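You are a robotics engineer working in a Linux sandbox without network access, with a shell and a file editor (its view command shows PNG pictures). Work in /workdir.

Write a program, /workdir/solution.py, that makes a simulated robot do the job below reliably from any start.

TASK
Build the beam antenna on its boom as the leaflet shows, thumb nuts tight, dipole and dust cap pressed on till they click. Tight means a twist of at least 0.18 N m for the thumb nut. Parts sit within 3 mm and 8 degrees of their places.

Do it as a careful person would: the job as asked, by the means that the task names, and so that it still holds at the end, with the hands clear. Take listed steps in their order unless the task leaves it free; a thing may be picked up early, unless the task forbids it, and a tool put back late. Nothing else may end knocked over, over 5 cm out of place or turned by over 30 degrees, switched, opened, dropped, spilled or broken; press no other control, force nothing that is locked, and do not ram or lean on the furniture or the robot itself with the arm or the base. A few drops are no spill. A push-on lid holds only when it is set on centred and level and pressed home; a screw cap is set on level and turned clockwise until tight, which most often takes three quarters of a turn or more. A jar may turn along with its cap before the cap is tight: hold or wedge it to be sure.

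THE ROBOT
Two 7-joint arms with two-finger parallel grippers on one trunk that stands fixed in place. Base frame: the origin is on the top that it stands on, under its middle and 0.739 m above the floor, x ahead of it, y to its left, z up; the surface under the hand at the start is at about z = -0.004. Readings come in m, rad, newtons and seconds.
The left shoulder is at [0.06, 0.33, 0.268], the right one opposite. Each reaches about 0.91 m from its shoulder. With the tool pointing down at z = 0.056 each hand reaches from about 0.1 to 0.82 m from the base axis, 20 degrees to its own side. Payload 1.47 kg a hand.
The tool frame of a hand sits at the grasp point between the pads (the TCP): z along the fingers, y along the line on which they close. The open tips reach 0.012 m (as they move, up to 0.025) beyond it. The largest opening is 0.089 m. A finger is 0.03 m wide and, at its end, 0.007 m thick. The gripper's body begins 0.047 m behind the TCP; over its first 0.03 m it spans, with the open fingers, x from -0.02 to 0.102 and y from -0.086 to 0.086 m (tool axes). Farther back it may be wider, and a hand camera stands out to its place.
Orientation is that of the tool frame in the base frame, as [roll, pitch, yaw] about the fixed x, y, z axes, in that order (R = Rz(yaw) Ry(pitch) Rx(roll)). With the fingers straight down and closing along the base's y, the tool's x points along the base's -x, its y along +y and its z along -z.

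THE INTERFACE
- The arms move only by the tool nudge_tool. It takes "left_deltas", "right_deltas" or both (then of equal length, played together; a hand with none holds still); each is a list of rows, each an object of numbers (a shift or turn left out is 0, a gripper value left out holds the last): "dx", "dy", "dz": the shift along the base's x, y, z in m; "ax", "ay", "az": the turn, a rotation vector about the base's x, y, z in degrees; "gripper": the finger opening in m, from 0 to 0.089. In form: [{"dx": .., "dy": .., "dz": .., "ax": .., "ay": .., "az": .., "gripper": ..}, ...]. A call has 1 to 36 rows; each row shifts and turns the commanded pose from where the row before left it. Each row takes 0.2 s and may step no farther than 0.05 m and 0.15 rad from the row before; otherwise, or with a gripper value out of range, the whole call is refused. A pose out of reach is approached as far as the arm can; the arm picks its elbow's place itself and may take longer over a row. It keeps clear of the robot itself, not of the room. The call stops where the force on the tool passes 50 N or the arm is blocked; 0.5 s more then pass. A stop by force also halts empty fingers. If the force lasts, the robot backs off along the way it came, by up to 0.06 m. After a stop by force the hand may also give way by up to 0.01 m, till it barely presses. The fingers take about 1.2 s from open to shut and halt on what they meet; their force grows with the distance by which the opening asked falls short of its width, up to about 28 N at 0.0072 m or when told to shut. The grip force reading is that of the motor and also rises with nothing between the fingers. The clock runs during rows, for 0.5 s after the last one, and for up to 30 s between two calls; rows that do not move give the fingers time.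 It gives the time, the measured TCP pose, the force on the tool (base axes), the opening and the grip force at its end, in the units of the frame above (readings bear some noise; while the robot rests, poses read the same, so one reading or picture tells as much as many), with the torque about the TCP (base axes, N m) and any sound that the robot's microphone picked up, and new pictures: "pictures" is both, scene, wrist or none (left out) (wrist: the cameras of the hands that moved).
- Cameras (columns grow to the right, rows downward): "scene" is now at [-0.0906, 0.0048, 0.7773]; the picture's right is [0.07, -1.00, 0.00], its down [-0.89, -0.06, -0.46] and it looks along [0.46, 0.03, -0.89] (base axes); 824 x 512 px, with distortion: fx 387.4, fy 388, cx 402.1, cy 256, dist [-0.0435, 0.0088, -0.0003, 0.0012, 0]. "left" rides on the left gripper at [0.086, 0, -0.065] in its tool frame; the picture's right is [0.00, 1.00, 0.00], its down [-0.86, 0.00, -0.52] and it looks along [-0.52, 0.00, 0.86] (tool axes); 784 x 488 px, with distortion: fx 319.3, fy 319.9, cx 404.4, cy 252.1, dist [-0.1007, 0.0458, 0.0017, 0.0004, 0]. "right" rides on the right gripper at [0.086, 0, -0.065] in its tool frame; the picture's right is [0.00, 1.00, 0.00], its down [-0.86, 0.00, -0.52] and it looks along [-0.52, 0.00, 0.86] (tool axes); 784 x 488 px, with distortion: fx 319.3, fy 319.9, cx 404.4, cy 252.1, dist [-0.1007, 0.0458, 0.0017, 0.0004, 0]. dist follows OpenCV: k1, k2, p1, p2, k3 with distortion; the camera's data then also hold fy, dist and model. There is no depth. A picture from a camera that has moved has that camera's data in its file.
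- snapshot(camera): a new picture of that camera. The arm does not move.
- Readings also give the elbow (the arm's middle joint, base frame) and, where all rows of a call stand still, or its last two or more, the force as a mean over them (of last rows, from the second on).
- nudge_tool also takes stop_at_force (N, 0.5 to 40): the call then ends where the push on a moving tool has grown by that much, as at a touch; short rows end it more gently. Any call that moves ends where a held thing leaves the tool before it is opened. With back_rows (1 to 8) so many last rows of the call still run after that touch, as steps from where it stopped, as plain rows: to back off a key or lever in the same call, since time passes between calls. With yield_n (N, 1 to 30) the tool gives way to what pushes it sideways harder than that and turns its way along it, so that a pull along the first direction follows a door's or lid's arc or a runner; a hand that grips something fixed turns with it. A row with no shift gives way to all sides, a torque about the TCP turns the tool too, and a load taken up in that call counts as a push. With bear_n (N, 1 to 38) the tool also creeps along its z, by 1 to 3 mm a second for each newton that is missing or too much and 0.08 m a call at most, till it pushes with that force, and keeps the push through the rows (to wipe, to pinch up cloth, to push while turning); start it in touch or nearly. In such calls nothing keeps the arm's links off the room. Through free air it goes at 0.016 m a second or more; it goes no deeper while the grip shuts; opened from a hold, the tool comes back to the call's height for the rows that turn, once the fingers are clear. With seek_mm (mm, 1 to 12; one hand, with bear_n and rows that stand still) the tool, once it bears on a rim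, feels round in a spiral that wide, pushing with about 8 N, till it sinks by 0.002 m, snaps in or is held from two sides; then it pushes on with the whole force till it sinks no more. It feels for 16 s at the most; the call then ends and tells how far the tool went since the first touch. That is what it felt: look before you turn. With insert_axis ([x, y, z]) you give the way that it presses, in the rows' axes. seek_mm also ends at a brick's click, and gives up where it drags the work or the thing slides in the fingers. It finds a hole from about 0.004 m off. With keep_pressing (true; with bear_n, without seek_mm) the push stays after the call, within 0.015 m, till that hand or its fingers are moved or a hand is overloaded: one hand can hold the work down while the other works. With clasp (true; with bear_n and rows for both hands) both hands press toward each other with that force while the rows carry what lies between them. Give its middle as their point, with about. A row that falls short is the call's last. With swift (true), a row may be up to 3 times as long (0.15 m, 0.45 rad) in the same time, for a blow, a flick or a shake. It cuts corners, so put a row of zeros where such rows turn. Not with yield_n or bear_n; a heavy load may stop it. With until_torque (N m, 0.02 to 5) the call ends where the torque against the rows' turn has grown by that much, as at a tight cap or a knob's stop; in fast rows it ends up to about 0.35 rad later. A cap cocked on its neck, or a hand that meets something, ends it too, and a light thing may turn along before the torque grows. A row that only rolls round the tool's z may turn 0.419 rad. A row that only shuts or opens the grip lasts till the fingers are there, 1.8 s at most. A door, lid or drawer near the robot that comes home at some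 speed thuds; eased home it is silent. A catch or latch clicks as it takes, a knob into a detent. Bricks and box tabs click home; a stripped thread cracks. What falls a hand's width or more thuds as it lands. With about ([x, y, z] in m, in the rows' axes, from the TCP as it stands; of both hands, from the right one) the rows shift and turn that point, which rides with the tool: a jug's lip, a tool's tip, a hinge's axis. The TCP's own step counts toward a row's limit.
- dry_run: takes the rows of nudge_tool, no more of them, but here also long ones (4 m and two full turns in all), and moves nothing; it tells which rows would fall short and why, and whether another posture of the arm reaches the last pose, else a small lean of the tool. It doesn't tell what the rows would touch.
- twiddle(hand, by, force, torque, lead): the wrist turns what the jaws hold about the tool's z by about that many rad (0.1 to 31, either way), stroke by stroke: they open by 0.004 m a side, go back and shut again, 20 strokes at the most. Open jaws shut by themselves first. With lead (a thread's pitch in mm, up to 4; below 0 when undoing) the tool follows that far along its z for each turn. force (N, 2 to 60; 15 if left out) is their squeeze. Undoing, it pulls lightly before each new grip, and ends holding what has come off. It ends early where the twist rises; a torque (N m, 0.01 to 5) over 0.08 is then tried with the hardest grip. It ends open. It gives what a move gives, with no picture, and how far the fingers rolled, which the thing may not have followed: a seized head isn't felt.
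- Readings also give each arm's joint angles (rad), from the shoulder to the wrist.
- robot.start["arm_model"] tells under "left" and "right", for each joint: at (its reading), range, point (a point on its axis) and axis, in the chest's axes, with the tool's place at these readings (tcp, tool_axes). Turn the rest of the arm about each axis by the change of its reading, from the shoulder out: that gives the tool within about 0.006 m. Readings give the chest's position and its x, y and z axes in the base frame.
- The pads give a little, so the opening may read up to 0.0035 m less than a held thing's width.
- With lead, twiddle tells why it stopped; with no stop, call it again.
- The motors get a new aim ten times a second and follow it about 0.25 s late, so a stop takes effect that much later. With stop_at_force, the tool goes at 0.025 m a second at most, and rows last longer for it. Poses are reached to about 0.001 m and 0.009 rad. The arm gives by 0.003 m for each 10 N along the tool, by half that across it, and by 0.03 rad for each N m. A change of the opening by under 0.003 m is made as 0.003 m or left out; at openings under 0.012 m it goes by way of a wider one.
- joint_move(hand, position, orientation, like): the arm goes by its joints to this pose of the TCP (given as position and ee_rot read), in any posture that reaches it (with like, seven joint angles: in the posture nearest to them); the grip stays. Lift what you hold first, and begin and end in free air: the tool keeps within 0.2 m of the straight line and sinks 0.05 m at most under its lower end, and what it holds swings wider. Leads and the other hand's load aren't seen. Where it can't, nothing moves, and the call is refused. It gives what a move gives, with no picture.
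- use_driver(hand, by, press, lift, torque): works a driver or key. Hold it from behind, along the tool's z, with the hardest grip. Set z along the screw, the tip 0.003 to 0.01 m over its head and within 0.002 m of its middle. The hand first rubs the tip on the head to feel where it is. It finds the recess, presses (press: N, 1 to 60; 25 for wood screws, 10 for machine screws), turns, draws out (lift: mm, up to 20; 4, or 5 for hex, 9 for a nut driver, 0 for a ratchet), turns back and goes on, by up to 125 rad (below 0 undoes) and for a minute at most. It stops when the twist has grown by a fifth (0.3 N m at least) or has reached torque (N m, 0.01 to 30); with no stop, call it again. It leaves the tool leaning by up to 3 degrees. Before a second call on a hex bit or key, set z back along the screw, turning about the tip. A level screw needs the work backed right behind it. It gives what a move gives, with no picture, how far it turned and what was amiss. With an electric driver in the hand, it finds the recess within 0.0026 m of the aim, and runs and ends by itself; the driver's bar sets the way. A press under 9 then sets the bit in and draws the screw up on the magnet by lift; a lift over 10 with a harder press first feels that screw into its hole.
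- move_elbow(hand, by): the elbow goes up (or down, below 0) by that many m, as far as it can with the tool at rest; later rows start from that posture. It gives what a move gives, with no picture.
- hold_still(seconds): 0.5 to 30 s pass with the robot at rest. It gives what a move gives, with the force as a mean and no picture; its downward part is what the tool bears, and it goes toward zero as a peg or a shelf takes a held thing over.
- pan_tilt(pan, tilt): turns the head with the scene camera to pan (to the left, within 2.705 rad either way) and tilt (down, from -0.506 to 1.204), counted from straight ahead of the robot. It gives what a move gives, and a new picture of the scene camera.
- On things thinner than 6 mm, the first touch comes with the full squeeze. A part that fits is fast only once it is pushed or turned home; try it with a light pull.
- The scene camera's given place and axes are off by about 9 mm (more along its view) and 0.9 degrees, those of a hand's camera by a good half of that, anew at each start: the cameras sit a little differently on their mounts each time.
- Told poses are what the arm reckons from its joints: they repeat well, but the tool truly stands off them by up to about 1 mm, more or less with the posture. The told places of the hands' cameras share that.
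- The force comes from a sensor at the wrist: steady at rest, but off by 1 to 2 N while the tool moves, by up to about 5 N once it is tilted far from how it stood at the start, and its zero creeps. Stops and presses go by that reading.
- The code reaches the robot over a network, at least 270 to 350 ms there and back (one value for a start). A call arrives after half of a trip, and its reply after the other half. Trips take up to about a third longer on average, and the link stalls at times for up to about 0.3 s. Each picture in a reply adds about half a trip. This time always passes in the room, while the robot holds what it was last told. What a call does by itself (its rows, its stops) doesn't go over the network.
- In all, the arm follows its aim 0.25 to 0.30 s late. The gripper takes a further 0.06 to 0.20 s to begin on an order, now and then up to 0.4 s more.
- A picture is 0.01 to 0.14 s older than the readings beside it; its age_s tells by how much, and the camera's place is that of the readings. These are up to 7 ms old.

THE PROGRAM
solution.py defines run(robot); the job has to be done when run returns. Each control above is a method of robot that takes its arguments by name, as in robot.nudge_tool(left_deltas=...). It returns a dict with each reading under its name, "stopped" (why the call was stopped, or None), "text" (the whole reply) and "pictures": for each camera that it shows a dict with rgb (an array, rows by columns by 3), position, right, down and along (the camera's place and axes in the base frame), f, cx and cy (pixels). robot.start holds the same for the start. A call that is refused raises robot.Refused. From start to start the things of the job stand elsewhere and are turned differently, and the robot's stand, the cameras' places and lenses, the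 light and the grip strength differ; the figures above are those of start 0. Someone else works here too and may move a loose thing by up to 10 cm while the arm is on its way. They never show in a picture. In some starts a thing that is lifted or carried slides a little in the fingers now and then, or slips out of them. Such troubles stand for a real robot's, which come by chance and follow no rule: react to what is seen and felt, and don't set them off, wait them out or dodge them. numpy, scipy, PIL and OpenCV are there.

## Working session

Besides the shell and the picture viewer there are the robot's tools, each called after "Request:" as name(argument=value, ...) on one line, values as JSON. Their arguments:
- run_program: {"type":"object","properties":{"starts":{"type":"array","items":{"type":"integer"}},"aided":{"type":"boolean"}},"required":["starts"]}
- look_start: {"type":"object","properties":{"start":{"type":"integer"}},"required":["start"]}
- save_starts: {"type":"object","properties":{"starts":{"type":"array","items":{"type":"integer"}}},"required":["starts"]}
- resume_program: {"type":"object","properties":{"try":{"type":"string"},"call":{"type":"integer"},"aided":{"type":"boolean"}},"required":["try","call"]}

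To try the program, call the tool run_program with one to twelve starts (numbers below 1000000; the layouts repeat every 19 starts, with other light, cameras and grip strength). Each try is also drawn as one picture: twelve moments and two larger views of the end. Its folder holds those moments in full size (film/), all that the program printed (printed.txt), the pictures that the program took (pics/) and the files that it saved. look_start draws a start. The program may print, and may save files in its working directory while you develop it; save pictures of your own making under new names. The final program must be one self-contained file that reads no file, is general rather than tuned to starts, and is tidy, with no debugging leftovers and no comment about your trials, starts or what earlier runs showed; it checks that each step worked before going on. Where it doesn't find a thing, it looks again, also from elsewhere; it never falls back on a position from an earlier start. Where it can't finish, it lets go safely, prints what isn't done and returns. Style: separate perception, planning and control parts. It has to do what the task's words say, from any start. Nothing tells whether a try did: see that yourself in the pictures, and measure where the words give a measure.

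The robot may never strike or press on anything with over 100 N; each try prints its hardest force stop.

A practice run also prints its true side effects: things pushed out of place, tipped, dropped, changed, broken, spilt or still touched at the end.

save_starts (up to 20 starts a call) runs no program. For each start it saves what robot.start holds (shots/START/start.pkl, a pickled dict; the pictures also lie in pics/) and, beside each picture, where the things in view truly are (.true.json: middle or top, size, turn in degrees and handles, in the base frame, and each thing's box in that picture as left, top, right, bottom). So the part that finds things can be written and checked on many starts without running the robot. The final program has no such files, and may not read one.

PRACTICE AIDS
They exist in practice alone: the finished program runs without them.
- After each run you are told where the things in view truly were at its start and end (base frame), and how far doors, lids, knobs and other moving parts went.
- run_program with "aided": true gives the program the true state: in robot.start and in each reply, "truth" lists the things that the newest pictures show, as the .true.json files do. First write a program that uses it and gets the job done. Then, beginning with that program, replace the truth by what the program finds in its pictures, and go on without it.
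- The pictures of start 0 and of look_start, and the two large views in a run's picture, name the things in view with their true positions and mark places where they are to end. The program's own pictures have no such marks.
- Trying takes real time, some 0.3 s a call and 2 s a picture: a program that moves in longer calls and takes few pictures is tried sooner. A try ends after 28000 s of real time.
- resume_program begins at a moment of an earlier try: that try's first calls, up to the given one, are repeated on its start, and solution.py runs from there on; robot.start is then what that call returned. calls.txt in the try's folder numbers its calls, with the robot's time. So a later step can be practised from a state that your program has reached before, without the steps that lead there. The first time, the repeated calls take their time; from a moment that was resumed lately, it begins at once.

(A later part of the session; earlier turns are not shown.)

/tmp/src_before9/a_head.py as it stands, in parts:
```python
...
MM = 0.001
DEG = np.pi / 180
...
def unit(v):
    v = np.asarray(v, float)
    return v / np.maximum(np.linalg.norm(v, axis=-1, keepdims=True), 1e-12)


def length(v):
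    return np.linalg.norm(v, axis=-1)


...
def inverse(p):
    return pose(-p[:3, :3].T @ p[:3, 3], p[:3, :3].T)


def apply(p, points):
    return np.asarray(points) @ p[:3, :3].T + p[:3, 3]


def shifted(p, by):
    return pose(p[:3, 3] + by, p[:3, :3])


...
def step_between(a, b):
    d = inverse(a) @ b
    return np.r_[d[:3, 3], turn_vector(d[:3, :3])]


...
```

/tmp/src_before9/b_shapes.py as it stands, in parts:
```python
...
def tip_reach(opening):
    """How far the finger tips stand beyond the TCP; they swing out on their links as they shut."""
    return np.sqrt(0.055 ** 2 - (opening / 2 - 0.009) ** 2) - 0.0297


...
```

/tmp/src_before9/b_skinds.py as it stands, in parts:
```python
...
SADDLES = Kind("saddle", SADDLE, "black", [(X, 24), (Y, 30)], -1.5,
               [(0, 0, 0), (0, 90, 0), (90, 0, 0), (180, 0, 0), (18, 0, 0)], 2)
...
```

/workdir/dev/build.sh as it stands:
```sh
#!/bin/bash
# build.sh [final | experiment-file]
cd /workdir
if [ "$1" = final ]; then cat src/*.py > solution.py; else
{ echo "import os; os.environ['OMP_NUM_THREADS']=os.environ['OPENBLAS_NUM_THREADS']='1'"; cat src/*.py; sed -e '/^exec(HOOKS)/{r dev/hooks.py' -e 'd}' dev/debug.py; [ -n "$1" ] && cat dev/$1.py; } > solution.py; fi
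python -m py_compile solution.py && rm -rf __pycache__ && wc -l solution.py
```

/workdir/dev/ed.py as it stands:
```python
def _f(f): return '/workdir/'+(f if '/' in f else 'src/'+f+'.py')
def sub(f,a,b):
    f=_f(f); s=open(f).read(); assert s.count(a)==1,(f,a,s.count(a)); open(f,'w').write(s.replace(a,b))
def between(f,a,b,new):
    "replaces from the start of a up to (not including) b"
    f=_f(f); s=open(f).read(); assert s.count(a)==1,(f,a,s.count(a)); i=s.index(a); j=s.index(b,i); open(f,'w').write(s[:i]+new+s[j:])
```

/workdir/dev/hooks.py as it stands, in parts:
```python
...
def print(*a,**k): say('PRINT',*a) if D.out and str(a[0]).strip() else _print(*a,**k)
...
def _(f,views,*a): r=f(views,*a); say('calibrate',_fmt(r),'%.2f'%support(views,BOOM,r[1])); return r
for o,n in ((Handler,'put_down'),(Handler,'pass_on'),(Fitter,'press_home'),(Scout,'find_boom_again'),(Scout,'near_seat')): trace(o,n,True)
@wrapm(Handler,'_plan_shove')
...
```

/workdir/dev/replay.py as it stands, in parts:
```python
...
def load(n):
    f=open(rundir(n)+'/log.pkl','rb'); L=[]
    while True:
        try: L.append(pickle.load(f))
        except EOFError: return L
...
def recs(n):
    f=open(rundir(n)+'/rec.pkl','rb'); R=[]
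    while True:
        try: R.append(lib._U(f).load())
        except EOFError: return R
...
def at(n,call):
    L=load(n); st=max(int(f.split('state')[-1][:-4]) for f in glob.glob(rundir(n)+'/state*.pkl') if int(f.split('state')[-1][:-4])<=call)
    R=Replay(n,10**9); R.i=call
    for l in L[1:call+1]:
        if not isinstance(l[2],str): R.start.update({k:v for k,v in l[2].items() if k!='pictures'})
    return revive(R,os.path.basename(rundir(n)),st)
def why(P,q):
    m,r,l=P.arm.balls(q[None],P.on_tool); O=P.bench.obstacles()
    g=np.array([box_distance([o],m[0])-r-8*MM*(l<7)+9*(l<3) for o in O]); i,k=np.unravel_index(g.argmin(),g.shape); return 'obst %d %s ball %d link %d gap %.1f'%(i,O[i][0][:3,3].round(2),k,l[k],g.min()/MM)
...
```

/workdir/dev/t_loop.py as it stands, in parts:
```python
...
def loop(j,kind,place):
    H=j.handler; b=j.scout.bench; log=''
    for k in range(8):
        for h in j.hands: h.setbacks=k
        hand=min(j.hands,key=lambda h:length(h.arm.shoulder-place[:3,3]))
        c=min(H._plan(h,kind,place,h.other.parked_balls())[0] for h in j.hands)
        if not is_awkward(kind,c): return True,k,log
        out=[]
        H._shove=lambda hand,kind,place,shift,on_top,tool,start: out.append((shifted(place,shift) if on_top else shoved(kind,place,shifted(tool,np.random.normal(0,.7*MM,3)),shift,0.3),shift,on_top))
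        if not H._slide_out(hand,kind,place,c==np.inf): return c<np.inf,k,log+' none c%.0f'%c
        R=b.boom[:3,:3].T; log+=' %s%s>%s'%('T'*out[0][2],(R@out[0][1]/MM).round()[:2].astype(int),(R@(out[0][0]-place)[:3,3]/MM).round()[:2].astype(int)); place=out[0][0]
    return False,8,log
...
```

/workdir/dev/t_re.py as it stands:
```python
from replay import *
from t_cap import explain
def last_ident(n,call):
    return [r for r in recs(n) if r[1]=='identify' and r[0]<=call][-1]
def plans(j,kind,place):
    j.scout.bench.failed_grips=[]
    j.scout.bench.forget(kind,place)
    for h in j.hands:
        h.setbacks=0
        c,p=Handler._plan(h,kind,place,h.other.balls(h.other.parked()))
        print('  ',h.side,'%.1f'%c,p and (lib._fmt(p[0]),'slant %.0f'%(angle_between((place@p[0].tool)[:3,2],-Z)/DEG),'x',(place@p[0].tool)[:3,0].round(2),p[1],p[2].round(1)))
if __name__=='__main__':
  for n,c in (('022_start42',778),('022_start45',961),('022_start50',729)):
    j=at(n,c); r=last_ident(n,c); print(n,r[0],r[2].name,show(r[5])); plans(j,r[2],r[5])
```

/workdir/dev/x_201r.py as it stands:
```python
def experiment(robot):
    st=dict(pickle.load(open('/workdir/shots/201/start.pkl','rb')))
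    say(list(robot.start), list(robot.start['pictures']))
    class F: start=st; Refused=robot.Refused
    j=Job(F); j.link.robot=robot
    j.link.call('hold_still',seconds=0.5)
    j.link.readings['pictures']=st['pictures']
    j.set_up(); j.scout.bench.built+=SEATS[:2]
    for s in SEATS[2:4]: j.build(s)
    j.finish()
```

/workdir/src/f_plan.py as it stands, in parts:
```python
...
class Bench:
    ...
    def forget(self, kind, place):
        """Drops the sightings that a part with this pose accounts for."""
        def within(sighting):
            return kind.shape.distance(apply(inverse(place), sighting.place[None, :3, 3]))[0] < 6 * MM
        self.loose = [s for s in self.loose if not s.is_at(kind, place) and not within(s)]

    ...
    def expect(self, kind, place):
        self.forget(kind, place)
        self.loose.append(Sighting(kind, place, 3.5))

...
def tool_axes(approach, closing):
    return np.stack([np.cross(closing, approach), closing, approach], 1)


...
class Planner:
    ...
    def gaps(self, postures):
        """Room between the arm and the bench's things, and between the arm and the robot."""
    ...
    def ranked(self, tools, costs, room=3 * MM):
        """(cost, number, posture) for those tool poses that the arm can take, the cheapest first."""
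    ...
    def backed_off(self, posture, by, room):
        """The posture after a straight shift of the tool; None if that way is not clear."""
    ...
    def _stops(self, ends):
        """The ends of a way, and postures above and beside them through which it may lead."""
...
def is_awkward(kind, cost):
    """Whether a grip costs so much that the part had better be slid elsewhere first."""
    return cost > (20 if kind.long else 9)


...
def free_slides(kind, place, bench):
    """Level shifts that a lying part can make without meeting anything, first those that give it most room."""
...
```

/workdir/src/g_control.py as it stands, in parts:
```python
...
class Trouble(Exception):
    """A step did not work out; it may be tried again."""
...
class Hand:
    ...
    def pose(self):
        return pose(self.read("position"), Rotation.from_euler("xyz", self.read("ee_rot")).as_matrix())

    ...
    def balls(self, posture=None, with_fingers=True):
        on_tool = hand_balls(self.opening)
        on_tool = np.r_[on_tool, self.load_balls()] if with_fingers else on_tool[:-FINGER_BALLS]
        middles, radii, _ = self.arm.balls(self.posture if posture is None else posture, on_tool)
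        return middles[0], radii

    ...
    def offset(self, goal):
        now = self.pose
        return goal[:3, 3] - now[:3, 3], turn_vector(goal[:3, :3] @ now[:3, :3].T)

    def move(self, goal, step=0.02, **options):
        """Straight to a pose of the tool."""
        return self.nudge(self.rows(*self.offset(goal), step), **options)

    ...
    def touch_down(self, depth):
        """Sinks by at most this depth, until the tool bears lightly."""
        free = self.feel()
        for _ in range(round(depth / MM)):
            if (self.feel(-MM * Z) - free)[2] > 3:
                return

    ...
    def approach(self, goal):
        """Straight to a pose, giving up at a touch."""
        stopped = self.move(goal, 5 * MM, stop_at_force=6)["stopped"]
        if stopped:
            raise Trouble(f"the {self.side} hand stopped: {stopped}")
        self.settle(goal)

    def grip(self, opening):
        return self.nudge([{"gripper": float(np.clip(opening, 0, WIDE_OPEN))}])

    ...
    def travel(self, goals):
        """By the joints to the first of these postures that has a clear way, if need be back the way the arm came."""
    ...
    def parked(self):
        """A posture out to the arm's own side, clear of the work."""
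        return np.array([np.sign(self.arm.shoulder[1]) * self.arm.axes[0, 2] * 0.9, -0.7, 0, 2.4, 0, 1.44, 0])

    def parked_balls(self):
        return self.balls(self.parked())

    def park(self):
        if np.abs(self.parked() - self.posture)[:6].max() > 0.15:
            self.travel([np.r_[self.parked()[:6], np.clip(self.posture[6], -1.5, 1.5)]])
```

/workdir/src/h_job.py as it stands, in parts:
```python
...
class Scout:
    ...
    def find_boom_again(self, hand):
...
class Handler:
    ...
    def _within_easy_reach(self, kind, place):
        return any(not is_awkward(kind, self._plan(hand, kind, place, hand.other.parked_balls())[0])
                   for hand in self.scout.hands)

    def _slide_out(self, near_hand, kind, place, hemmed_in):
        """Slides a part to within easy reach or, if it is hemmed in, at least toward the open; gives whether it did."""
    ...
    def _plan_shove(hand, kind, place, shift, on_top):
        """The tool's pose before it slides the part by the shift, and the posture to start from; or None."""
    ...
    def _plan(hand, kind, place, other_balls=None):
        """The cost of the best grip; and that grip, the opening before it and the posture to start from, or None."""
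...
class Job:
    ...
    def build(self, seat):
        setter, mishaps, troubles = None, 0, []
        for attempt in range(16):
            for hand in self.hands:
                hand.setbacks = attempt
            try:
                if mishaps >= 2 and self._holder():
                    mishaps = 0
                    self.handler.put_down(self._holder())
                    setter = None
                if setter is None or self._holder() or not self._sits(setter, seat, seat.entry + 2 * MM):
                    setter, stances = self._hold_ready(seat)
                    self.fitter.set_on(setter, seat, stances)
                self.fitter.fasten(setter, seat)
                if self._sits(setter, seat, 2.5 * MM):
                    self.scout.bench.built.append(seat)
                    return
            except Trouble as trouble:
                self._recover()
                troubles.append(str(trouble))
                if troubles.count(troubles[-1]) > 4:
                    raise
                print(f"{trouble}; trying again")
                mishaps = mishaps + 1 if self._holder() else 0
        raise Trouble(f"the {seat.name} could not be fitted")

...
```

```bash
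cd /workdir/dev && python - <<'E'
from ed import *
between('h_job','        if (hemmed_in or is_awkward(','        if hemmed_in:\n','''        if hemmed_in or is_awkward(kind, min(cost, other_cost)):
            remedies = (self._slide_out, self._swing_boom)[::1 if hand.setbacks < 3 else -1]
            if any(remedy(hand, kind, place) for remedy in remedies):
                self.bench.failed_grips = []
                raise Trouble(f"the {kind.name} had to be brought into the open")
''')
between('h_job','    def _slide_out(self','    @staticmethod\n    def _plan_shove','''    def _slide_out(self, near_hand, kind, place):
        """Slides a hemmed-in part to within easy reach, from behind or by its top; gives whether there is a way."""
        slides = [shift for shift in free_slides(kind, place, self.bench)
                  if self._within_easy_reach(kind, shifted(place, shift))]
        for on_top, hand, shift in itertools.product((False, True), (near_hand, near_hand.other), slides):
            plan = self._plan_shove(hand, kind, place, shift, on_top)
            if plan:
                self.bench.expect(kind, place)
                gone = self._shove(hand, *plan, shift, on_top)
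                self.bench.forget(kind, place)
                self.bench.expect(kind, shifted(place, gone))
                return True
        return False

    def _swing_boom(self, hand, kind, place):
        """Pushes an end of the boom a little aside, if the part lies under it; gives whether it has done so."""
        along, across, height = apply(inverse(hand.boom), place[:3, 3])
        as_it_stood = length(step_between(self.bench.frame, hand.boom)[3:]) < 3 * DEG
        if not (as_it_stood and 0.11 < abs(along) < 0.21 and abs(across) < 0.035 and height < 0.03):
            return False
        way = -np.sign(across) * hand.boom[:3, 1]
        beside = apply(hand.boom, [np.sign(along) * 0.194, 0, 0.053 + tip_reach(0)]) - 0.032 * way
        tools = [pose(beside, tool_axes(-Z, closing)) for closing in (way, -way)]
        planner = hand.planner(0, hand.other.parked_balls())
        for _, i, posture in planner.ranked(tools, [0, 0], MM):
            start = planner.backed_off(posture, 0.08 * Z, MM)
            if start is not None:
                self.bench.expect(kind, place)
                self._shove(hand, tools[i], start, 0.052 * way)
                self.scout.find_boom_again(hand)
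                return True
        return False

''')
between('h_job','    def _shove(self','    @staticmethod\n    def _plan(hand','''    @staticmethod
    def _shove(hand, tool, start, shift, on_top=False):
        """Pushes with the shut fingers from the tool's pose on, and comes back out; gives the way pushed."""
        hand.other.park()
        hand.grip(0)
        hand.travel([start])
        way_in = hand.offset(tool)[0]
        hand.approach(tool)
        if on_top:
            hand.touch_down(6 * MM)
        goal = shifted(hand.pose, shift)
        for _ in range(4):
            if not hand.move(goal, 3 * MM, stop_at_force=5)["stopped"]:
                break
        gone = -hand.offset(tool)[0]
        hand.shift(-3 * MM * unit(shift) * (not on_top))
        hand.shift(-way_in, 5 * MM, stop_at_force=8)
        return gone

''')
between('f_plan','        x, y, _ = middle - middles[heights','        tools += [pose(frame.T @ spot','''        if on_top:
            x, y, _ = middle - middles[heights < heights.min() + 3 * MM].mean(0)
            spots = [(x, y, high[2] + 1.5 * MM - heights.min())]
        else:
            fronts = np.where(heights < heights.min() + high[2] - low[2] - 4 * MM, middles[:, 0] + balls[:, 3], -1)
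            x, y = low[0] - 3 * MM - fronts.max(), middle[1] - middles[fronts > fronts.max() - 3 * MM, 1].mean()
            spots = [(x, y + aside * MM, low[2] + 4 * MM - heights.min()) for aside in (0, 5, -5)]
''')
E
grep -n "def shoving_poses" -A26 ../src/f_plan.py
sed -i 's/H._shove=lambda hand,kind,place,shift,on_top,tool,start: out.append((\(.*\)))$/H._shove=lambda hand,tool,start,shift,on_top: out.append((\1)) or shift/; s/H._slide_out(hand,kind,place,c==np.inf)/H._slide_out(hand,kind,place)/; s/^        for h in j.hands: h.setbacks=k/        b.loose=[]\n        for h in j.hands: h.setbacks=k/' t_loop.py
(timeout 570 python t_loop.py 1 20 > /tmp/l1.txt &  timeout 570 python t_loop.py 2 20 > /tmp/l2.txt; wait); cat /tmp/l1.txt /tmp/l2.txt | grep -v '##'
```

```text
441:def shoving_poses(kind, place, way, on_top):
442-    """Tool poses, and their costs, with the shut fingers just behind a lying part, or else on top of it."""
443-    frame = np.array([way, np.cross(Z, way), Z])
444-    corners, middle = apply(place, kind.shape.corners) @ frame.T, frame @ place[:3, 3]
445-    low, high = corners.min(0), corners.max(0)
446-    balls = hand_balls(0)[-FINGER_BALLS:]
447-    spins = range(0, 360, 30 if on_top else 90)
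448-    tools, costs = [], []
449-    for spin, lean, roll in itertools.product(spins, range(-70, 71, 10), range(-42, 43, 7)):
450-        axes = turn(spin * DEG * Z) @ turn(roll * DEG * Y) @ tool_axes(-Z, X) @ turn(lean * DEG * Y)
451-        middles = balls[:, :3] @ axes.T
452-        heights = middles[:, 2] - balls[:, 3]
453-        if on_top:
454-            x, y, _ = middle - middles[heights < heights.min() + 3 * MM].mean(0)
455-            spots = [(x, y, high[2] + 1.5 * MM - heights.min())]
456-        else:
457-            fronts = np.where(heights < heights.min() + high[2] - low[2] - 4 * MM, middles[:, 0] + balls[:, 3], -1)
458-            x, y = low[0] - 3 * MM - fronts.max(), middle[1] - middles[fronts > fronts.max() - 3 * MM, 1].mean()
459-            spots = [(x, y + aside * MM, low[2] + 4 * MM - heights.min()) for aside in (0, 5, -5)]
460-        tools += [pose(frame.T @ spot, frame.T @ axes) for spot in spots]
461-        costs += [abs(lean) / 15 + abs(roll) / 25 + abs(spot[1] - y) / (3 * MM) for spot in spots]
462-    return tools, costs
463-
464-
465-def laying_poses(kind, held, opening, bench, near):
466-    """Poses near a point, with their costs, in which a held part can be let go; upright and with no drop is best."""
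467-    found = []
031_start84 thumb nut (-39, 10, np.int64(8)) True 1  [-15 -13]>[-12 -12] 17s
033_start201 thumb nut (-85, -9, np.int64(11)) False 1  [-34   8]>[-28   9] none cinf 124s
031_start80 saddle (-94, -3, np.int64(3)) False 0  none cinf 60s
031_start94 dust cap (97, 8, np.int64(13)) False 0  none cinf 55s
031_start79 thumb nut (-144, -25, np.int64(8)) True 1  T[ 28 -80]>[ 28 -80] 33s
031_start106 thumb nut (-138, -21, np.int64(10)) True 2  [-19  30]>[-6 27] [-13 -15]>[-10 -14] 36s
031_start92 saddle (-53, -16, np.int64(2)) False 0  none cinf 55s
031_start90 thumb nut (-58, -10, np.int64(8)) False 0  none cinf 55s
031_start76 saddle (-80, 15, np.int64(1)) True 2  [-130   -9]>[-41 -22] [-20   4]>[-17   3] 33s
031_start92 thumb nut (-82, -21, np.int64(8)) True 1  [-18  -8]>[-15  -3] 25s
033_start209 saddle (61, -24, np.int64(2)) True 1  T[ 16 -83]>[ 16 -83] 23s
031_start93 thumb nut (56, -27, np.int64(8)) True 1  [-13  33]>[-8 31] 25s
031_start80 saddle (-183, 93, np.int64(0)) True 1  [-55  -5]>[-51  -6] 2s
033_start201 saddle (73, -15, np.int64(2)) True 1  T[ 52 -67]>[ 52 -67] 51s
033_start209 dust cap (79, -22, np.int64(13)) True 1  T[  6 -85]>[  6 -85] 43s
031_start79 saddle (142, 0, np.int64(3)) True 2  [31 16]>[16 15] [35  1]>[27 -4] 11s
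031_start92 saddle (32, 23, np.int64(3)) True 1  [  8 -18]>[  8 -13] 8s
031_start90 dust cap (-58, 5, np.int64(13)) False 0  none cinf 41s
033_start202 saddle (-136, -9, np.int64(1)) True 1  [-12  33]>[-5 29] 12s
033_start209 dust cap (-105, 24, np.int64(13)) False 0  none cinf 41s
031_start84 saddle (126, -19, np.int64(3)) True 1  T[  7 -85]>[  7 -85] 17s
031_start80 thumb nut (26, 43, np.int64(9)) True 1  [ 32 -44]>[ 20 -44] 19s
031_start84 thumb nut (-104, -7, np.int64(9)) False 0  none cinf 80s
031_start90 saddle (61, -28, np.int64(1)) True 1  [130  -1]>[65 21] 13s
031_start92 saddle (-33, -41, np.int64(0)) True 1  [ 59 -61]>[ 61 -50] 7s
031_start107 dust cap (-149, 4, np.int64(13)) False 0  none cinf 42s
033_start201 thumb nut (-138, -39, np.int64(10)) True 1  [-16 -53]>[-17 -48] 12s
031_start80 thumb nut (-96, -16, np.int64(8)) True 1  [-31  16]>[-24  20] 24s
031_start76 saddle (68, 9, np.int64(3)) False 1  [-19  -6]>[-17  -4] none cinf 74s
033_start209 saddle (95, 11, np.int64(3)) False 0  none cinf 55s
```

```bash
cd /workdir/dev && python - <<'E'
from ed import *
sub('h_job','troubles.count(troubles[-1]) > 4','troubles.count(troubles[-1]) > 5')
sub('dev/hooks.py',"(Scout,'near_seat')):","(Scout,'near_seat'),(Handler,'_swing_boom')):")
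E
./build.sh x_201r
```

```text
2588 solution.py
```

Request:
resume_program(try="032_start201", call=160, aided=true)

```text
start 201: the program ran to its end; ended at 834 s after 267 calls; force stops 0; side effects: beam saddle0 is still touched; picture: runs/038_start201/film.png
truly, at the start (base frame, m): element saddle middle [0.268, -0.238, 0.005], turned 2.0 degrees; red element middle [0.394, 0.289, 0.017], turned -61.0 degrees; element saddle middle [0.36, -0.589, 0.005], turned 37.0 degrees; gold element middle [0.356, 0.355, 0.017], turned -61.0 degrees; green element middle [0.412, 0.256, 0.017], turned -61.0 degrees; element saddle middle [0.191, -0.365, 0.005], turned 170.0 degrees; blue element middle [0.375, 0.322, 0.017], turned -61.0 degrees; thumb nut middle [0.468, -0.532, 0.002], turned -25.0 degrees; thumb nut middle [0.152, -0.173, 0.002], turned 156.0 degrees; thumb nut middle [0.456, -0.311, 0.01], turned 133.0 degrees; thumb nut middle [0.537, -0.362, 0.002], turned -32.0 degrees; loop dipole middle [0.435, 0.216, 0.025], turned -61.0 degrees; dust cap middle [0.266, -0.556, 0.002], turned -153.0 degrees; parts board middle [0.391, -0.404, -0.001], turned -88.0 degrees; element rest middle [0.398, 0.281, 0.005], turned -61.0 degrees; antenna leaflet middle [0.611, -0.059, 0.127], turned -88.0 degrees
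truly, at the end (base frame, m): element saddle middle [0.321, -0.219, 0.047], turned 7.0 degrees; red element middle [0.394, 0.289, 0.017], turned -61.0 degrees; element saddle middle [0.363, -0.15, 0.068], turned 93.0 degrees; gold element middle [0.356, 0.355, 0.017], turned -61.0 degrees; element saddle middle [0.358, -0.065, 0.068], turned -87.0 degrees; green element middle [0.412, 0.256, 0.017], turned -61.0 degrees; element saddle middle [0.35, 0.089, 0.068], turned -87.0 degrees; blue element middle [0.375, 0.322, 0.017], turned -61.0 degrees; thumb nut middle [0.468, -0.532, 0.002], turned -25.0 degrees; thumb nut middle [0.152, -0.173, 0.002], turned 156.0 degrees; thumb nut middle [0.456, -0.311, 0.01], turned 133.0 degrees; thumb nut middle [0.537, -0.362, 0.002], turned -32.0 degrees; loop dipole middle [0.435, 0.216, 0.025], turned -61.0 degrees; dust cap middle [0.266, -0.556, 0.002], turned -153.0 degrees; antenna boom middle [0.359, -0.072, 0.043], turned -87.0 degrees; parts board middle [0.391, -0.404, -0.001], turned -88.0 degrees
```

```bash
cd /workdir/dev && cat $(ls -d ../runs/*_start201 | tail -1)/trace.txt | cut -c1-200 | tail -n +10; (echo "Handler._slide_out=lambda *a: False"; sed 's/SEATS\[2:4\]/SEATS[2:]/' x_201r.py) > x_201s.py; ./build.sh x_201s
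```

```text
 98  441 on_seat -0.5 err [-0.6 -0.6 -0.9] yaw 92.0 tilt 0
 98  441 ## build saddle 356 mm from the red end
105  450 identify saddle [356.3 -213.1 2.5 | 0.0 -0.0 -0.2] 0.54 err [-0.7 -0.1 -2.5] yaw 2.0 tilt 0
109  459 identify saddle [356.9 -213.6 4.8 | 0.0 -0.0 2.2] 0.66 err [-0.1 -0.6 -0.2] yaw 2.0 tilt 0
119  479 identify saddle [355.7 -213.6 5.3 | -0.0 0.0 -177.1] 0.75 err [-1.3 -0.6  0.3] yaw 2.0 tilt 0
119  479 take left grip(w30 lean60 c4.1) slant 60 spare 16
122  505 REFUSED joint_move was refused: it found no way there; nothing moved
123  505 REFUSED joint_move was refused: it found no way there; nothing moved
125  507 REFUSED joint_move was refused: it found no way there; nothing moved
128  512 PRINT the left arm has no clear way; trying again
139  533 identify saddle [357.0 -213.7 4.5 | 0.0 0.0 -177.2] 0.72 err [-0.  -0.7 -0.5] yaw 2.0 tilt 0
139  533 ## shove right False [-17. -11.   0.] [-0.5   0.46 -0.73]
149  572 PRINT the saddle had to be brought into the open; trying again
158  590 identify saddle [346.2 -217.5 3.9 | -0.0 -0.0 6.5] 0.73 err [ 0.2 -0.5 -1.1] yaw 7.0 tilt 0
158  590 take right grip(w30 lean30 c3.3) slant 30 spare 10
162  604 PRINT the right arm has no clear way; trying again
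170  615 identify saddle [345.8 -217.4 4.9 | 0.0 -0.0 6.4] 0.82 err [-0.2 -0.4 -0.1] yaw 7.0 tilt 0
170  615 ## _swing_boom  right saddle [345.8 -217.4 4.9 | 0.0 -0.0 6.4]
174  628    > nudge_tool {'stop_at_force': 5} z71.2 F [-0.3, 0.4, 0.0] stopped in row 5 (right hand): the force on the tool changed by as much as was asked; the commanded pose now lies on the row's li
175  630    > nudge_tool {'stop_at_force': 5} z70.9 F [-0.1, 0.3, 0.4] stopped in row 2 (right hand): the force on the tool changed by as much as was asked; the commanded pose now lies on the row's li
176  631    > nudge_tool {'stop_at_force': 5} z71.0 F [0.4, 0.4, 0.3] stopped in row 3 (right hand): the force on the tool changed by as much as was asked; the commanded pose now lies on the row's lin
177  633    > nudge_tool {'stop_at_force': 5} z71.9 F [-0.3, 0.5, 0.7] stopped in row 3 (right hand): the force on the tool changed by as much as was asked; the commanded pose now lies on the row's li
179  638 ## find_boom_again  right
188  654 PRINT the saddle had to be brought into the open; trying again
197  673 identify saddle [346.3 -217.2 3.9 | 0.0 0.0 -173.7] 0.76 err [ 0.3 -0.2 -1.1] yaw 7.0 tilt 0
197  673 take right grip(w30 lean30 c3.5) slant 30 spare 16
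201  690 PRINT the right arm has no clear way; trying again
210  708 identify saddle [346.1 -217.5 4.9 | 0.0 -0.0 6.6] 0.79 err [ 0.1 -0.5 -0.1] yaw 7.0 tilt 0
210  708 ## _swing_boom  right saddle [346.1 -217.5 4.9 | 0.0 -0.0 6.6]
218  727    > nudge_tool {'stop_at_force': 5} z70.8 F [-0.2, 0.2, 0.2] stopped in row 5 (right hand): the force on the tool changed by as much as was asked; the commanded pose now lies on the row's li
219  728    > nudge_tool {'stop_at_force': 5} z70.5 F [0.3, 0.1, 0.2] stopped in row 3 (right hand): the force on the tool changed by as much as was asked; the commanded pose now lies on the row's lin
220  730    > nudge_tool {'stop_at_force': 5} z69.8 F [0.1, 0.7, 0.3] stopped in row 3 (right hand): the force on the tool changed by as much as was asked; the commanded pose now lies on the row's lin
221  731    > nudge_tool {'stop_at_force': 5} z70.6 F [-0.6, 0.7, 0.7] stopped in row 3 (right hand): the force on the tool changed by as much as was asked; the commanded pose now lies on the row's li
223  737 ## find_boom_again  right
232  755 PRINT the saddle had to be brought into the open; trying again
240  770 identify saddle [346.3 -217.4 3.5 | -0.0 0.0 -173.5] 0.77 err [ 0.3 -0.4 -1.5] yaw 7.0 tilt 0
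240  770 take right grip(w30 lean30 c4.2) slant 30 spare 16
255  799 inspect [0.  0.1 0. ] sup 0.92 open 29.9 err [-0.3 -0.5 -0.5] yaw 7.0 tilt 0
258  809 PRINT the right arm has no clear way; trying again
261  818 PRINT the right arm has no clear way; trying again
261  818 ## put_down  right
261  818 !! put_down  right TROUBLE the right arm has no clear way
264  825 PRINT the right arm has no clear way; trying again
267  834 Traceback (most recent call last):
  File "solution.py", line 2575, in run
    try: (globals().get('experiment') or _run)(robot)
         ~~~~~~~~~~~~~~~~~~~~~~~~~~~~~~~~~~~~~^^^^^^^
  File "solution.py", line 2587, in experiment
    for s in SEATS[2:4]: j.build(s)
                         ~~~~~~~^^^
  File "solution.py", line 2496, in <lambda>
    h=lambda *a,**k: g(f,*a,**k)
                     ~^^^^^^^^^^
  File "solution.py", line 2558, in _
    def _(f,self,seat): say('## build',seat.name); dump(self); return f(self,seat)
                                                                      ~^^^^^^^^^^^
  File "solution.py", line 2371, in build
    self.fitter.set_on(setter, seat, stances)
    ~~~~~~~~~~~~~~~~~~^^^^^^^^^^^^^^^^^^^^^^^
  File "solution.py", line 2212, in set_on
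    height = self._present(hand, seat, stances)
  File "solution.py", line 2158, in _present
    hand.travel(stances)
    ~~~~~~~~~~~^^^^^^^^^
  File "solution.py", line 1670, in travel
    raise Trouble(f"the {self.side} arm has no clear way")
<run_path>.Trouble: the right arm has no clear way

267  834 END cpu 94
2589 solution.py
```

Request:
resume_program(try="032_start201", call=160, aided=true)

```text
start 201: the program ran to its end; ended at 1229 s after 454 calls; force stops 0; side effects: none; picture: runs/039_start201/film.png
truly, at the start (base frame, m): element saddle middle [0.268, -0.238, 0.005], turned 2.0 degrees; red element middle [0.394, 0.289, 0.017], turned -61.0 degrees; element saddle middle [0.36, -0.589, 0.005], turned 37.0 degrees; gold element middle [0.356, 0.355, 0.017], turned -61.0 degrees; green element middle [0.412, 0.256, 0.017], turned -61.0 degrees; element saddle middle [0.191, -0.365, 0.005], turned 170.0 degrees; blue element middle [0.375, 0.322, 0.017], turned -61.0 degrees; thumb nut middle [0.468, -0.532, 0.002], turned -25.0 degrees; thumb nut middle [0.152, -0.173, 0.002], turned 156.0 degrees; thumb nut middle [0.456, -0.311, 0.01], turned 133.0 degrees; thumb nut middle [0.537, -0.362, 0.002], turned -32.0 degrees; loop dipole middle [0.435, 0.216, 0.025], turned -61.0 degrees; dust cap middle [0.266, -0.556, 0.002], turned -153.0 degrees; parts board middle [0.391, -0.404, -0.001], turned -88.0 degrees; element rest middle [0.398, 0.281, 0.005], turned -61.0 degrees; antenna leaflet middle [0.611, -0.059, 0.127], turned -88.0 degrees
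truly, at the end (base frame, m): element saddle middle [0.357, -0.213, 0.005], turned 2.0 degrees; red element middle [0.394, 0.289, 0.017], turned -61.0 degrees; element saddle middle [0.347, -0.139, 0.068], turned 88.0 degrees; gold element middle [0.356, 0.355, 0.017], turned -61.0 degrees; element saddle middle [0.349, -0.054, 0.068], turned -92.0 degrees; green element middle [0.412, 0.256, 0.017], turned -61.0 degrees; element saddle middle [0.354, 0.101, 0.068], turned -92.0 degrees; blue element middle [0.375, 0.322, 0.017], turned -61.0 degrees; thumb nut middle [0.468, -0.532, 0.002], turned -25.0 degrees; thumb nut middle [0.152, -0.173, 0.002], turned 156.0 degrees; thumb nut middle [0.456, -0.311, 0.01], turned 133.0 degrees; thumb nut middle [0.537, -0.362, 0.002], turned -32.0 degrees; loop dipole middle [0.435, 0.216, 0.025], turned -61.0 degrees; dust cap middle [0.266, -0.556, 0.002], turned -153.0 degrees; antenna boom middle [0.349, -0.061, 0.043], turned -92.0 degrees; parts board middle [0.391, -0.404, -0.001], turned -88.0 degrees
```

```bash
cd /workdir/dev && cat $(ls -d ../runs/*_start201 | tail -1)/trace.txt | cut -c1-160 | sed -n '10,36p'; grep -E 'PRINT|REFUSED|Trace' $(ls -d ../runs/*_start201 | tail -1)/trace.txt
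```

```text
 99  443 on_seat 0.2 err [ 0.3 -0.7 -0.4] yaw 92.0 tilt 0
 99  443 ## build saddle 356 mm from the red end
106  452 identify saddle [356.8 -213.4 3.4 | 180.0 0.0 -179.8] 0.45 err [-0.2 -0.4 -1.6] yaw 2.0 tilt 0
109  460 identify saddle [357.2 -213.7 4.7 | -0.0 0.0 -177.4] 0.67 err [ 0.2 -0.7 -0.3] yaw 2.0 tilt 0
119  483 identify saddle [356.3 -213.6 4.4 | -0.0 0.0 -177.2] 0.76 err [-0.7 -0.6 -0.6] yaw 2.0 tilt 0
119  483 take left grip(w30 lean60 c4.1) slant 60 spare 16
122  509 REFUSED joint_move was refused: it found no way there; nothing moved
123  509 REFUSED joint_move was refused: it found no way there; nothing moved
125  511 REFUSED joint_move was refused: it found no way there; nothing moved
128  516 PRINT the left arm has no clear way; trying again
139  535 identify saddle [357.4 -213.6 4.6 | -0.0 -0.0 2.6] 0.73 err [ 0.4 -0.6 -0.4] yaw 2.0 tilt 0
139  535 ## _swing_boom  right saddle [357.4 -213.6 4.6 | -0.0 -0.0 2.6]
147  555    > nudge_tool {'stop_at_force': 5} z70.8 F [-0.4, 0.4, 0.5] stopped in row 5 (right hand): the force on the tool changed by as much as was asked; the
148  556    > nudge_tool {'stop_at_force': 5} z71.4 F [0.2, 0.3, 0.3] stopped in row 3 (right hand): the force on the tool changed by as much as was asked; the 
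149  558    > nudge_tool {'stop_at_force': 5} z71.0 F [-0.1, 0.5, 0.3] stopped in row 2 (right hand): the force on the tool changed by as much as was asked; the
150  559    > nudge_tool {'stop_at_force': 5} z71.5 F [-0.4, 0.4, 0.3] stopped in row 2 (right hand): the force on the tool changed by as much as was asked; the
152  565 ## find_boom_again  right
161  580 PRINT the saddle had to be brought into the open; trying again
170  599 identify saddle [356.9 -213.4 5.0 | -0.0 0.0 -177.4] 0.72 err [-0.1 -0.4 -0. ] yaw 2.0 tilt 0
181  622 identify saddle [356.3 -213.6 4.4 | -0.0 0.0 -177.2] 0.81 err [-0.7 -0.6 -0.6] yaw 2.0 tilt 0
181  622 take left grip(w30 lean60 c4.1) slant 60 spare 16
184  647 REFUSED joint_move was refused: it found no way there; nothing moved
185  647 REFUSED joint_move was refused: it found no way there; nothing moved
187  649 REFUSED joint_move was refused: it found no way there; nothing moved
190  654 PRINT the left arm has no clear way; trying again
199  670 identify saddle [357.2 -213.4 4.6 | 0.0 -0.0 2.8] 0.69 err [ 0.2 -0.4 -0.4] yaw 2.0 tilt 0
199  670 ## _swing_boom  right saddle [357.2 -213.4 4.6 | 0.0 -0.0 2.8]
122  509 REFUSED joint_move was refused: it found no way there; nothing moved
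123  509 REFUSED joint_move was refused: it found no way there; nothing moved
125  511 REFUSED joint_move was refused: it found no way there; nothing moved
128  516 PRINT the left arm has no clear way; trying again
161  580 PRINT the saddle had to be brought into the open; trying again
184  647 REFUSED joint_move was refused: it found no way there; nothing moved
185  647 REFUSED joint_move was refused: it found no way there; nothing moved
187  649 REFUSED joint_move was refused: it found no way there; nothing moved
190  654 PRINT the left arm has no clear way; trying again
218  709 PRINT the saddle had to be brought into the open; trying again
229  735 PRINT the right arm has no clear way; trying again
251  799 REFUSED joint_move was refused: it found no way there; nothing moved
252  799 REFUSED joint_move was refused: it found no way there; nothing moved
254  801 REFUSED joint_move was refused: it found no way there; nothing moved
257  805 PRINT the left arm has no clear way; trying again
285  860 PRINT the saddle had to be brought into the open; trying again
307  915 REFUSED joint_move was refused: it found no way there; nothing moved
308  915 REFUSED joint_move was refused: it found no way there; nothing moved
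310  917 REFUSED joint_move was refused: it found no way there; nothing moved
311  917 REFUSED joint_move was refused: it found no way there; nothing moved
312  917 REFUSED joint_move was refused: it found no way there; nothing moved
314  920 REFUSED joint_move was refused: it found no way there; nothing moved
317  925 PRINT the left arm has no clear way; trying again
345  984 PRINT the saddle had to be brought into the open; trying again
356 1009 PRINT the right arm has no clear way; trying again
377 1064 REFUSED joint_move was refused: it found no way there; nothing moved
378 1064 REFUSED joint_move was refused: it found no way there; nothing moved
380 1067 REFUSED joint_move was refused: it found no way there; nothing moved
381 1067 REFUSED joint_move was refused: it found no way there; nothing moved
382 1067 REFUSED joint_move was refused: it found no way there; nothing moved
383 1067 REFUSED joint_move was refused: it found no way there; nothing moved
386 1073 PRINT the left arm has no clear way; trying again
415 1134 PRINT the saddle had to be brought into the open; trying again
426 1161 PRINT the right arm has no clear way; trying again
448 1222 REFUSED joint_move was refused: it found no way there; nothing moved
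449 1222 REFUSED joint_move was refused: it found no way there; nothing moved
451 1224 REFUSED joint_move was refused: it found no way there; nothing moved
454 1228 Traceback (most recent call last):
```

```bash
cd /workdir/dev && cat > /tmp/a.py <<'E'
import sys; sys.path.insert(0,'/workdir/dev')
from t_re import *
import replay
replay.withrgb=lambda n,L,i: dict(pickle.load(open('/workdir/shots/201/start.pkl','rb')))
L=load('039_start201'); last=None; t=0
for i,(n,a,r) in enumerate(L):
    if isinstance(r,str): continue
    for x in r.get('truth',[]):
        if x['name'].endswith('saddle') and abs(x['centre'][1]+0.145)<0.02 and x['centre'][2]>0.06:
            c=np.array(x['centre'])
            if last is None or length(c-last[1])>0.0015: print('moved between',last and last[0],i,c*1000)
            last=i,c
n='038_start201'
j=at(n,258); B=j.scout.bench; B.loose=[]; h=j.hands[1]; h.kind=SADDLES; h.held=[r for r in recs(n) if r[1]=='inspect'][-1][4]; h.width=.03
P=h.planner(); st=h.parked(); print([x/MM for x in P.gaps(np.array([h.posture,st]))], why(P,h.posture))
S=np.array(P._stops(np.array([h.posture,st])))
for k,s in enumerate(S):
    q=np.linspace(h.posture,s,12); a,b=P.gaps(q); print(k,s,(a/MM).round().astype(int),(b/MM).round().astype(int))
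L=load(n)
for i in range(240,268):
    if 'right_position' in L[i][2]: print(i,L[i][0],np.array(L[i][2]['right_position'])/MM,np.array(L[i][2]['right_joint angles']))
E
python /tmp/a.py
```

```text
moved between None 78 [ 359. -151.  124.]
moved between 78 79 [ 361. -150.  111.]
moved between 83 84 [ 361. -151.   98.]
moved between 85 86 [ 361. -151.   96.]
moved between 86 87 [ 361. -151.   94.]
moved between 87 88 [ 361. -150.   92.]
moved between 88 89 [ 361. -150.   90.]
moved between 89 90 [ 361. -150.   88.]
moved between 90 91 [ 361. -150.   77.]
moved between 92 93 [ 361. -150.   75.]
moved between 93 94 [ 361. -150.   73.]
moved between 94 95 [ 361. -150.   71.]
moved between 95 96 [ 360. -150.   68.]
moved between 248 249 [ 360. -149.   68.]
moved between 445 446 [ 347. -139.   68.]
[array([12.01, 98.3 ]), array([  7.07, 159.94])] obst 10 [ 0.36 -0.07  0.05] ball 104 link 7 gap 12.0
0 [ 0.62 -0.52 -0.5   3.1  -1.73  0.24 -1.47] [12 12 12 12 12 12 12 12 12 12 12 12] [7 7 7 7 7 7 7 7 7 7 7 7]
1 [-0.9  -0.7   0.    2.4   0.    1.44  0.  ] [ 12  -1  60  78 131 156 151 136 137 137 117  98] [  7  25  45  67  89 107 116 125 134 143 152 160]
2 [ 1.05 -1.31 -0.5   3.04 -0.94  1.09 -2.1 ] [12  2 -3  2 18 33 45 55 63 70 76 82] [ 7  8 10 11 14 16 19 23 26 30 35 39]
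3 [ 1.73 -1.53 -0.5   2.74 -1.05  1.76 -1.85] [ 12  -1  17  56  90 118 139 155 158 137 121 111] [  7  16  26  36  46  56  67  78  89 100 108 106]
4 [ 0.89 -0.54 -0.5   2.79 -0.93  0.49 -2.1 ] [12  2 -6 -4 -1 10 22 36 48 58 66 74] [  7  15  23  32  41  51  60  70  81  91 102 106]
5 [ 0.73 -0.57 -0.5   2.83 -0.86  0.43 -2.29] [12  2 -6 -2  0  7 20 33 46 57 69 80] [  7  14  21  29  37  45  54  63  73  83  93 100]
6 [ 1.38 -0.75 -0.5   2.85 -1.02  0.86 -1.66] [12  4 -3  7 10  8 14 26 34 43 54 68] [ 7 13 20 27 34 41 49 57 65 73 82 90]
7 [ 0.12 -0.5   0.    2.35  0.    1.3  -1.47] [ 12  -6  22  62  70  89 112 136 158 157 158 162] [  7  27  48  71  94 110 120 130 139 148 158 166]
8 [ 0.12 -0.5   0.    2.35  0.    1.3   0.  ] [ 12  -6  26  53  70 103 137 143 148 156 154 161] [  7  27  48  71  94 110 120 130 139 148 158 166]
9 [-0.9  -0.66  0.    2.21  0.    1.6  -0.  ] [ 12   5  59  96 159 165 138 131 140 141 123 106] [  7  30  56  82 108 119 131 142 153 164 174 184]
10 [-0.9  -0.69  0.    2.35  0.    1.48 -0.  ] [ 12   0  59  82 139 165 146 134 137 138 118 100] [  7  26  48  70  94 110 120 129 139 148 157 166]
11 [-0.9  -0.68  0.    2.29  0.    1.53 -0.  ] [ 12   2  59  88 148 173 142 133 137 139 120 102] [  7  28  51  75 101 114 125 135 145 155 165 174]
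12 [-0.9  -0.66  0.    2.21  0.    1.6  -0.  ] [ 12   5  59  96 159 165 138 131 140 142 123 106] [  7  30  56  82 108 119 131 142 153 164 174 184]
13 [-0.9  -0.58  0.    1.94  0.    1.78 -0.  ] [ 12  16  64 122 191 149 133 141 164 152 136 123] [  7  37  69 103 121 136 150 164 177 190 202 213]
14 [-0.9  -0.42  0.    1.53  0.    2.03 -0.  ] [ 12  36  81 165 170 148 161 186 176 167 160 155] [  7  49  91 122 142 161 179 196 211 225 237 248]
15 [-0.9  -0.26  0.    1.75  0.    1.65 -0.  ] [ 12  17  60 122 185 140 116 116 131 153 177 170] [  7  43  80 114 131 148 164 179 194 207 219 231]
16 [-0.9  -0.94  0.    2.18  0.    1.91  0.  ] [ 12  15  67 120 191 160 148 159 137 108  80  53] [  7  31  57  84 109 121 133 145 156 167 166 148]
17 [-0.66 -0.36  0.    1.84 -0.    1.66  0.24] [ 12  11  52 104 179 182 159 156 168 185 179 174] [  7  40  75 110 127 143 158 172 186 199 211 223]
18 [-1.29 -0.77  0.    2.11  0.    1.8  -0.39] [ 12  22  79 138 156 110  99 115 116  92  72  60] [  7  33  61  90 113 126 138 151 162 174 185 190]
19 [-0.56 -0.84  0.    2.14 -0.    1.84  0.34] [ 12  10  57 100 167 205 189 194 182 163 141 118] [  7  32  59  87 111 124 136 148 159 171 181 176]
20 [-1.09 -0.32  0.    1.8   0.    1.65 -0.19] [ 12  20  67 130 169 115  94 101 120 143 168 167] [  7  41  77 112 129 145 161 175 190 203 215 226]
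21 [-0.9  -0.5   0.    2.35  0.    1.3  -1.47] [ 12  -3  65  88 123 144 160 132 119 117 125 138] [  7  27  48  71  94 110 120 130 139 148 158 166]
22 [-0.9  -0.5   0.    2.35  0.    1.3   0.  ] [ 12  -4  57  70 121 140 151 128 120 117 125 140] [  7  27  48  71  94 110 120 130 139 148 158 166]
23 [ 0.   -0.3   0.    2.1   0.    1.3  -1.47] [ 12  -5  41  59  81 111 142 172 178 178 179 182] [  7  33  61  90 113 126 139 151 163 175 186 196]
24 [ 0.  -0.3  0.   2.1  0.   1.3  0. ] [ 12  -5  44  53  88 135 133 139 150 165 161 157] [  7  33  61  90 113 126 139 151 163 175 186 196]
25 [ 0.   -0.8   0.    2.6   0.    1.3  -1.47] [ 12  -6  16  53  78  93 112 133 155 162 162 157] [  7  20  34  51  68  87 100 107 113 120 127 133]
26 [ 0.  -0.8  0.   2.6  0.   1.3  0. ] [ 12  -5  19  57  69  95 128 147 156 159 159 157] [  7  20  34  51  68  87 100 107 113 120 127 133]
241 nudge_tool [ 340.5 -207.8  120.3] [ 0.39 -0.35 -0.02  2.72  0.08  0.83 -2.3 ]
242 joint_move [ 424.9 -220.8  182.2] [ 0.72 -0.57 -0.5   2.83 -0.86  0.42 -2.3 ]
243 joint_move [ 314.  -220.6   72.2] [ 0.64 -0.53 -0.52  3.11 -1.71  0.26 -1.49]
244 hold_still [ 314.5 -220.7   72.3] [ 0.64 -0.53 -0.52  3.11 -1.71  0.26 -1.5 ]
246 nudge_tool [ 340.3 -217.8   30.7] [ 1.01 -0.13 -0.76  2.87 -2.37  0.21 -0.69]
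247 nudge_tool [ 338.7 -217.6   29.8] [ 1.02 -0.13 -0.76  2.87 -2.36  0.22 -0.69]
248 nudge_tool [ 339.6 -217.9   29.9] [ 1.02 -0.13 -0.76  2.87 -2.36  0.21 -0.68]
249 hold_still [ 339.6 -217.9   29.9] [ 1.02 -0.13 -0.76  2.87 -2.36  0.21 -0.68]
251 nudge_tool [ 339.6 -217.8   29.9] [ 1.02 -0.13 -0.76  2.87 -2.36  0.21 -0.68]
252 nudge_tool [ 339.9 -218.3   33.4] [ 0.99 -0.15 -0.75  2.88 -2.32  0.21 -0.75]
253 nudge_tool [ 314.3 -220.2   71.8] [ 0.62 -0.52 -0.5   3.1  -1.73  0.24 -1.47]
254 hold_still [ 314.3 -220.1   71.7] [ 0.62 -0.52 -0.5   3.1  -1.73  0.24 -1.47]
256 hold_still [ 314.3 -220.1   71.8] [ 0.62 -0.52 -0.5   3.1  -1.73  0.24 -1.47]
257 nudge_tool [ 314.3 -220.1   71.8] [ 0.62 -0.52 -0.5   3.1  -1.73  0.24 -1.47]
258 nudge_tool [ 314.3 -220.1   71.8] [ 0.62 -0.52 -0.5   3.1  -1.73  0.24 -1.47]
259 hold_still [ 314.3 -220.1   71.8] [ 0.62 -0.52 -0.5   3.1  -1.73  0.24 -1.47]
260 nudge_tool [ 314.3 -220.1   71.8] [ 0.62 -0.52 -0.5   3.1  -1.73  0.24 -1.47]
261 nudge_tool [ 314.3 -220.1   71.8] [ 0.62 -0.52 -0.5   3.1  -1.73  0.24 -1.47]
262 hold_still [ 314.3 -220.1   71.8] [ 0.62 -0.52 -0.5   3.1  -1.73  0.24 -1.47]
263 nudge_tool [ 314.3 -220.1   71.8] [ 0.62 -0.52 -0.5   3.1  -1.73  0.24 -1.47]
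264 nudge_tool [ 314.3 -220.1   71.8] [ 0.62 -0.52 -0.5   3.1  -1.73  0.24 -1.47]
265 hold_still [ 314.3 -220.1   71.8] [ 0.62 -0.52 -0.5   3.1  -1.73  0.24 -1.47]
266 nudge_tool [ 314.3 -220.1   71.8] [ 0.62 -0.52 -0.5   3.1  -1.73  0.24 -1.47]
267 nudge_tool [ 314.3 -220.1   71.8] [ 0.62 -0.52 -0.5   3.1  -1.73  0.24 -1.47]
```

```bash
cd /workdir/dev && cat > /tmp/a.py <<'E'
import sys; sys.path.insert(0,'/workdir/dev')
from t_re import *
import replay
replay.withrgb=lambda n,L,i: dict(pickle.load(open('/workdir/shots/201/start.pkl','rb')))
n='039_start201'; L=load(n); t=0
for i in list(range(119,129))+list(range(440,455)):
    nm,a,r=L[i]
    if isinstance(r,str): print(i,nm,np.array(a['position'])/MM,np.array(a['like']),'REF'); continue
    if 'left_position' in r: print(i,nm,a.get('hand'),np.array(r['left_position'])/MM,np.array(r['left_joint angles']),'%.1f'%(r['time_s']-t),r.get('stopped'),r.get('heard'))
    t=r.get('time_s',t)
j=at(n,445); h=j.hands[0]; j.scout.bench.loose=[]; P=h.planner(); q=np.linspace(h.posture,L[446][1]['like'],15); print([x/MM for x in P.gaps(q)]); print(h.arm.tools(q)[:,:3,3].T)
E
python /tmp/a.py; grep -n -E "^ ?44[0-9] " ../runs/039_start201/trace.txt | cut -c1-200; sed -n '600,610p' ../runs/039_start201/calls.txt
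```

```text
120 nudge_tool None [ 314.4 -188.6  121.6] [ 1.1   0.38  0.05  1.9  -0.18  0.73 -2.4 ] 486.6 None None
121 joint_move left [ 298.1 -107.3  158.9] [ 1.42  0.22  0.03  2.22 -1.27  1.13  2.36] 22.3 None None
122 joint_move [ 246.22 -218.99   78.47] [ 1.58  0.68  0.    1.76 -1.18  1.21  2.38] REF
123 joint_move [ 275.98 -168.39  124.61] [ 1.5   0.45  0.01  1.99 -1.23  1.17  2.37] REF
124 joint_move left [ 288.2 -139.1  143. ] [ 1.44  0.34  0.04  2.1  -1.25  1.16  2.37] 2.0 None None
125 joint_move [ 275.98 -168.39  124.61] [ 1.5   0.45  0.01  1.99 -1.23  1.17  2.37] REF
126 hold_still None [ 287.9 -138.8  143.6] [ 1.44  0.34  0.04  2.1  -1.25  1.16  2.37] 2.3 None None
127 nudge_tool None [ 287.9 -138.8  143.6] [ 1.44  0.34  0.04  2.1  -1.25  1.16  2.37] 1.3 None None
128 nudge_tool None [ 287.9 -138.8  143.6] [ 1.44  0.34  0.04  2.1  -1.25  1.16  2.37] 1.1 None None
441 joint_move left [ 341.1 -223.4  150.7] [ 1.14  0.6   0.03  1.44 -0.21  1.14 -1.36] 675.8 None None
442 joint_move left [ 341.7 -223.5   91. ] [ 1.13  0.67  0.04  1.5  -0.23  1.01 -1.33] 1.3 None None
443 hold_still None [ 341.5 -223.1   91.2] [ 1.13  0.67  0.04  1.5  -0.23  1.   -1.33] 1.4 None None
445 nudge_tool None [ 342.1 -224.3   91.2] [ 1.13  0.67  0.04  1.5  -0.23  1.   -1.33] 3.9 None None
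446 joint_move left [ 343.1 -113.5  201.5] [ 1.03  0.21  0.05  1.86 -0.21  1.08 -1.44] 18.4 None None
447 joint_move left [ 298.8 -105.7  158.6] [ 1.42  0.22  0.02  2.23 -1.28  1.13  2.36] 5.4 None None
448 joint_move [ 296.47 -216.19   49.66] [ 1.47  0.75  0.    1.75 -1.27  1.13  2.41] REF
449 joint_move [ 299.01 -167.08  111.53] [ 1.45  0.48  0.01  1.99 -1.28  1.13  2.39] REF
450 joint_move left [ 299.4 -137.1  136.8] [ 1.43  0.35  0.03  2.11 -1.28  1.13  2.38] 2.0 None None
451 joint_move [ 299.01 -167.08  111.53] [ 1.45  0.48  0.01  1.99 -1.28  1.13  2.39] REF
452 hold_still None [ 299.6 -137.3  137.1] [ 1.43  0.35  0.03  2.11 -1.28  1.13  2.38] 2.4 None None
453 nudge_tool None [ 299.6 -137.3  137.1] [ 1.43  0.35  0.03  2.11 -1.28  1.13  2.38] 1.2 None None
454 nudge_tool None [ 299.6 -137.3  137.1] [ 1.43  0.35  0.03  2.11 -1.28  1.13  2.38] 1.1 None None
[array([-1.2 , -3.24, -2.36,  8.17, 15.81, 25.97, 34.93, 43.08, 52.11, 60.18, 63.92, 68.63, 74.39, 80.52, 86.77]), array([49.58, 57.8 , 63.97, 70.47, 77.36, 80.09, 78.32, 77.38, 77.27, 77.98, 79.48, 81.72, 84.67, 88.26, 92.43])]
[[ 0.34  0.34  0.34  0.35  0.35  0.35  0.35  0.35  0.35  0.35  0.35  0.35  0.34  0.34  0.34]
 [-0.22 -0.22 -0.21 -0.2  -0.2  -0.19 -0.18 -0.17 -0.16 -0.16 -0.15 -0.14 -0.13 -0.12 -0.11]
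 [ 0.09  0.1   0.11  0.12  0.13  0.14  0.14  0.15  0.16  0.17  0.18  0.18  0.19  0.2   0.2 ]]
104:444 1194 identify saddle [356.0 -213.5 4.9 | -0.0 0.0 -177.4] 0.77 err [-1.  -0.5 -0.1] yaw 2.0 tilt 0
105:444 1194 take left grip(w30 lean60 c4.3) slant 60 spare 16
106:448 1222 REFUSED joint_move was refused: it found no way there; nothing moved
107:449 1222 REFUSED joint_move was refused: it found no way there; nothing moved
```

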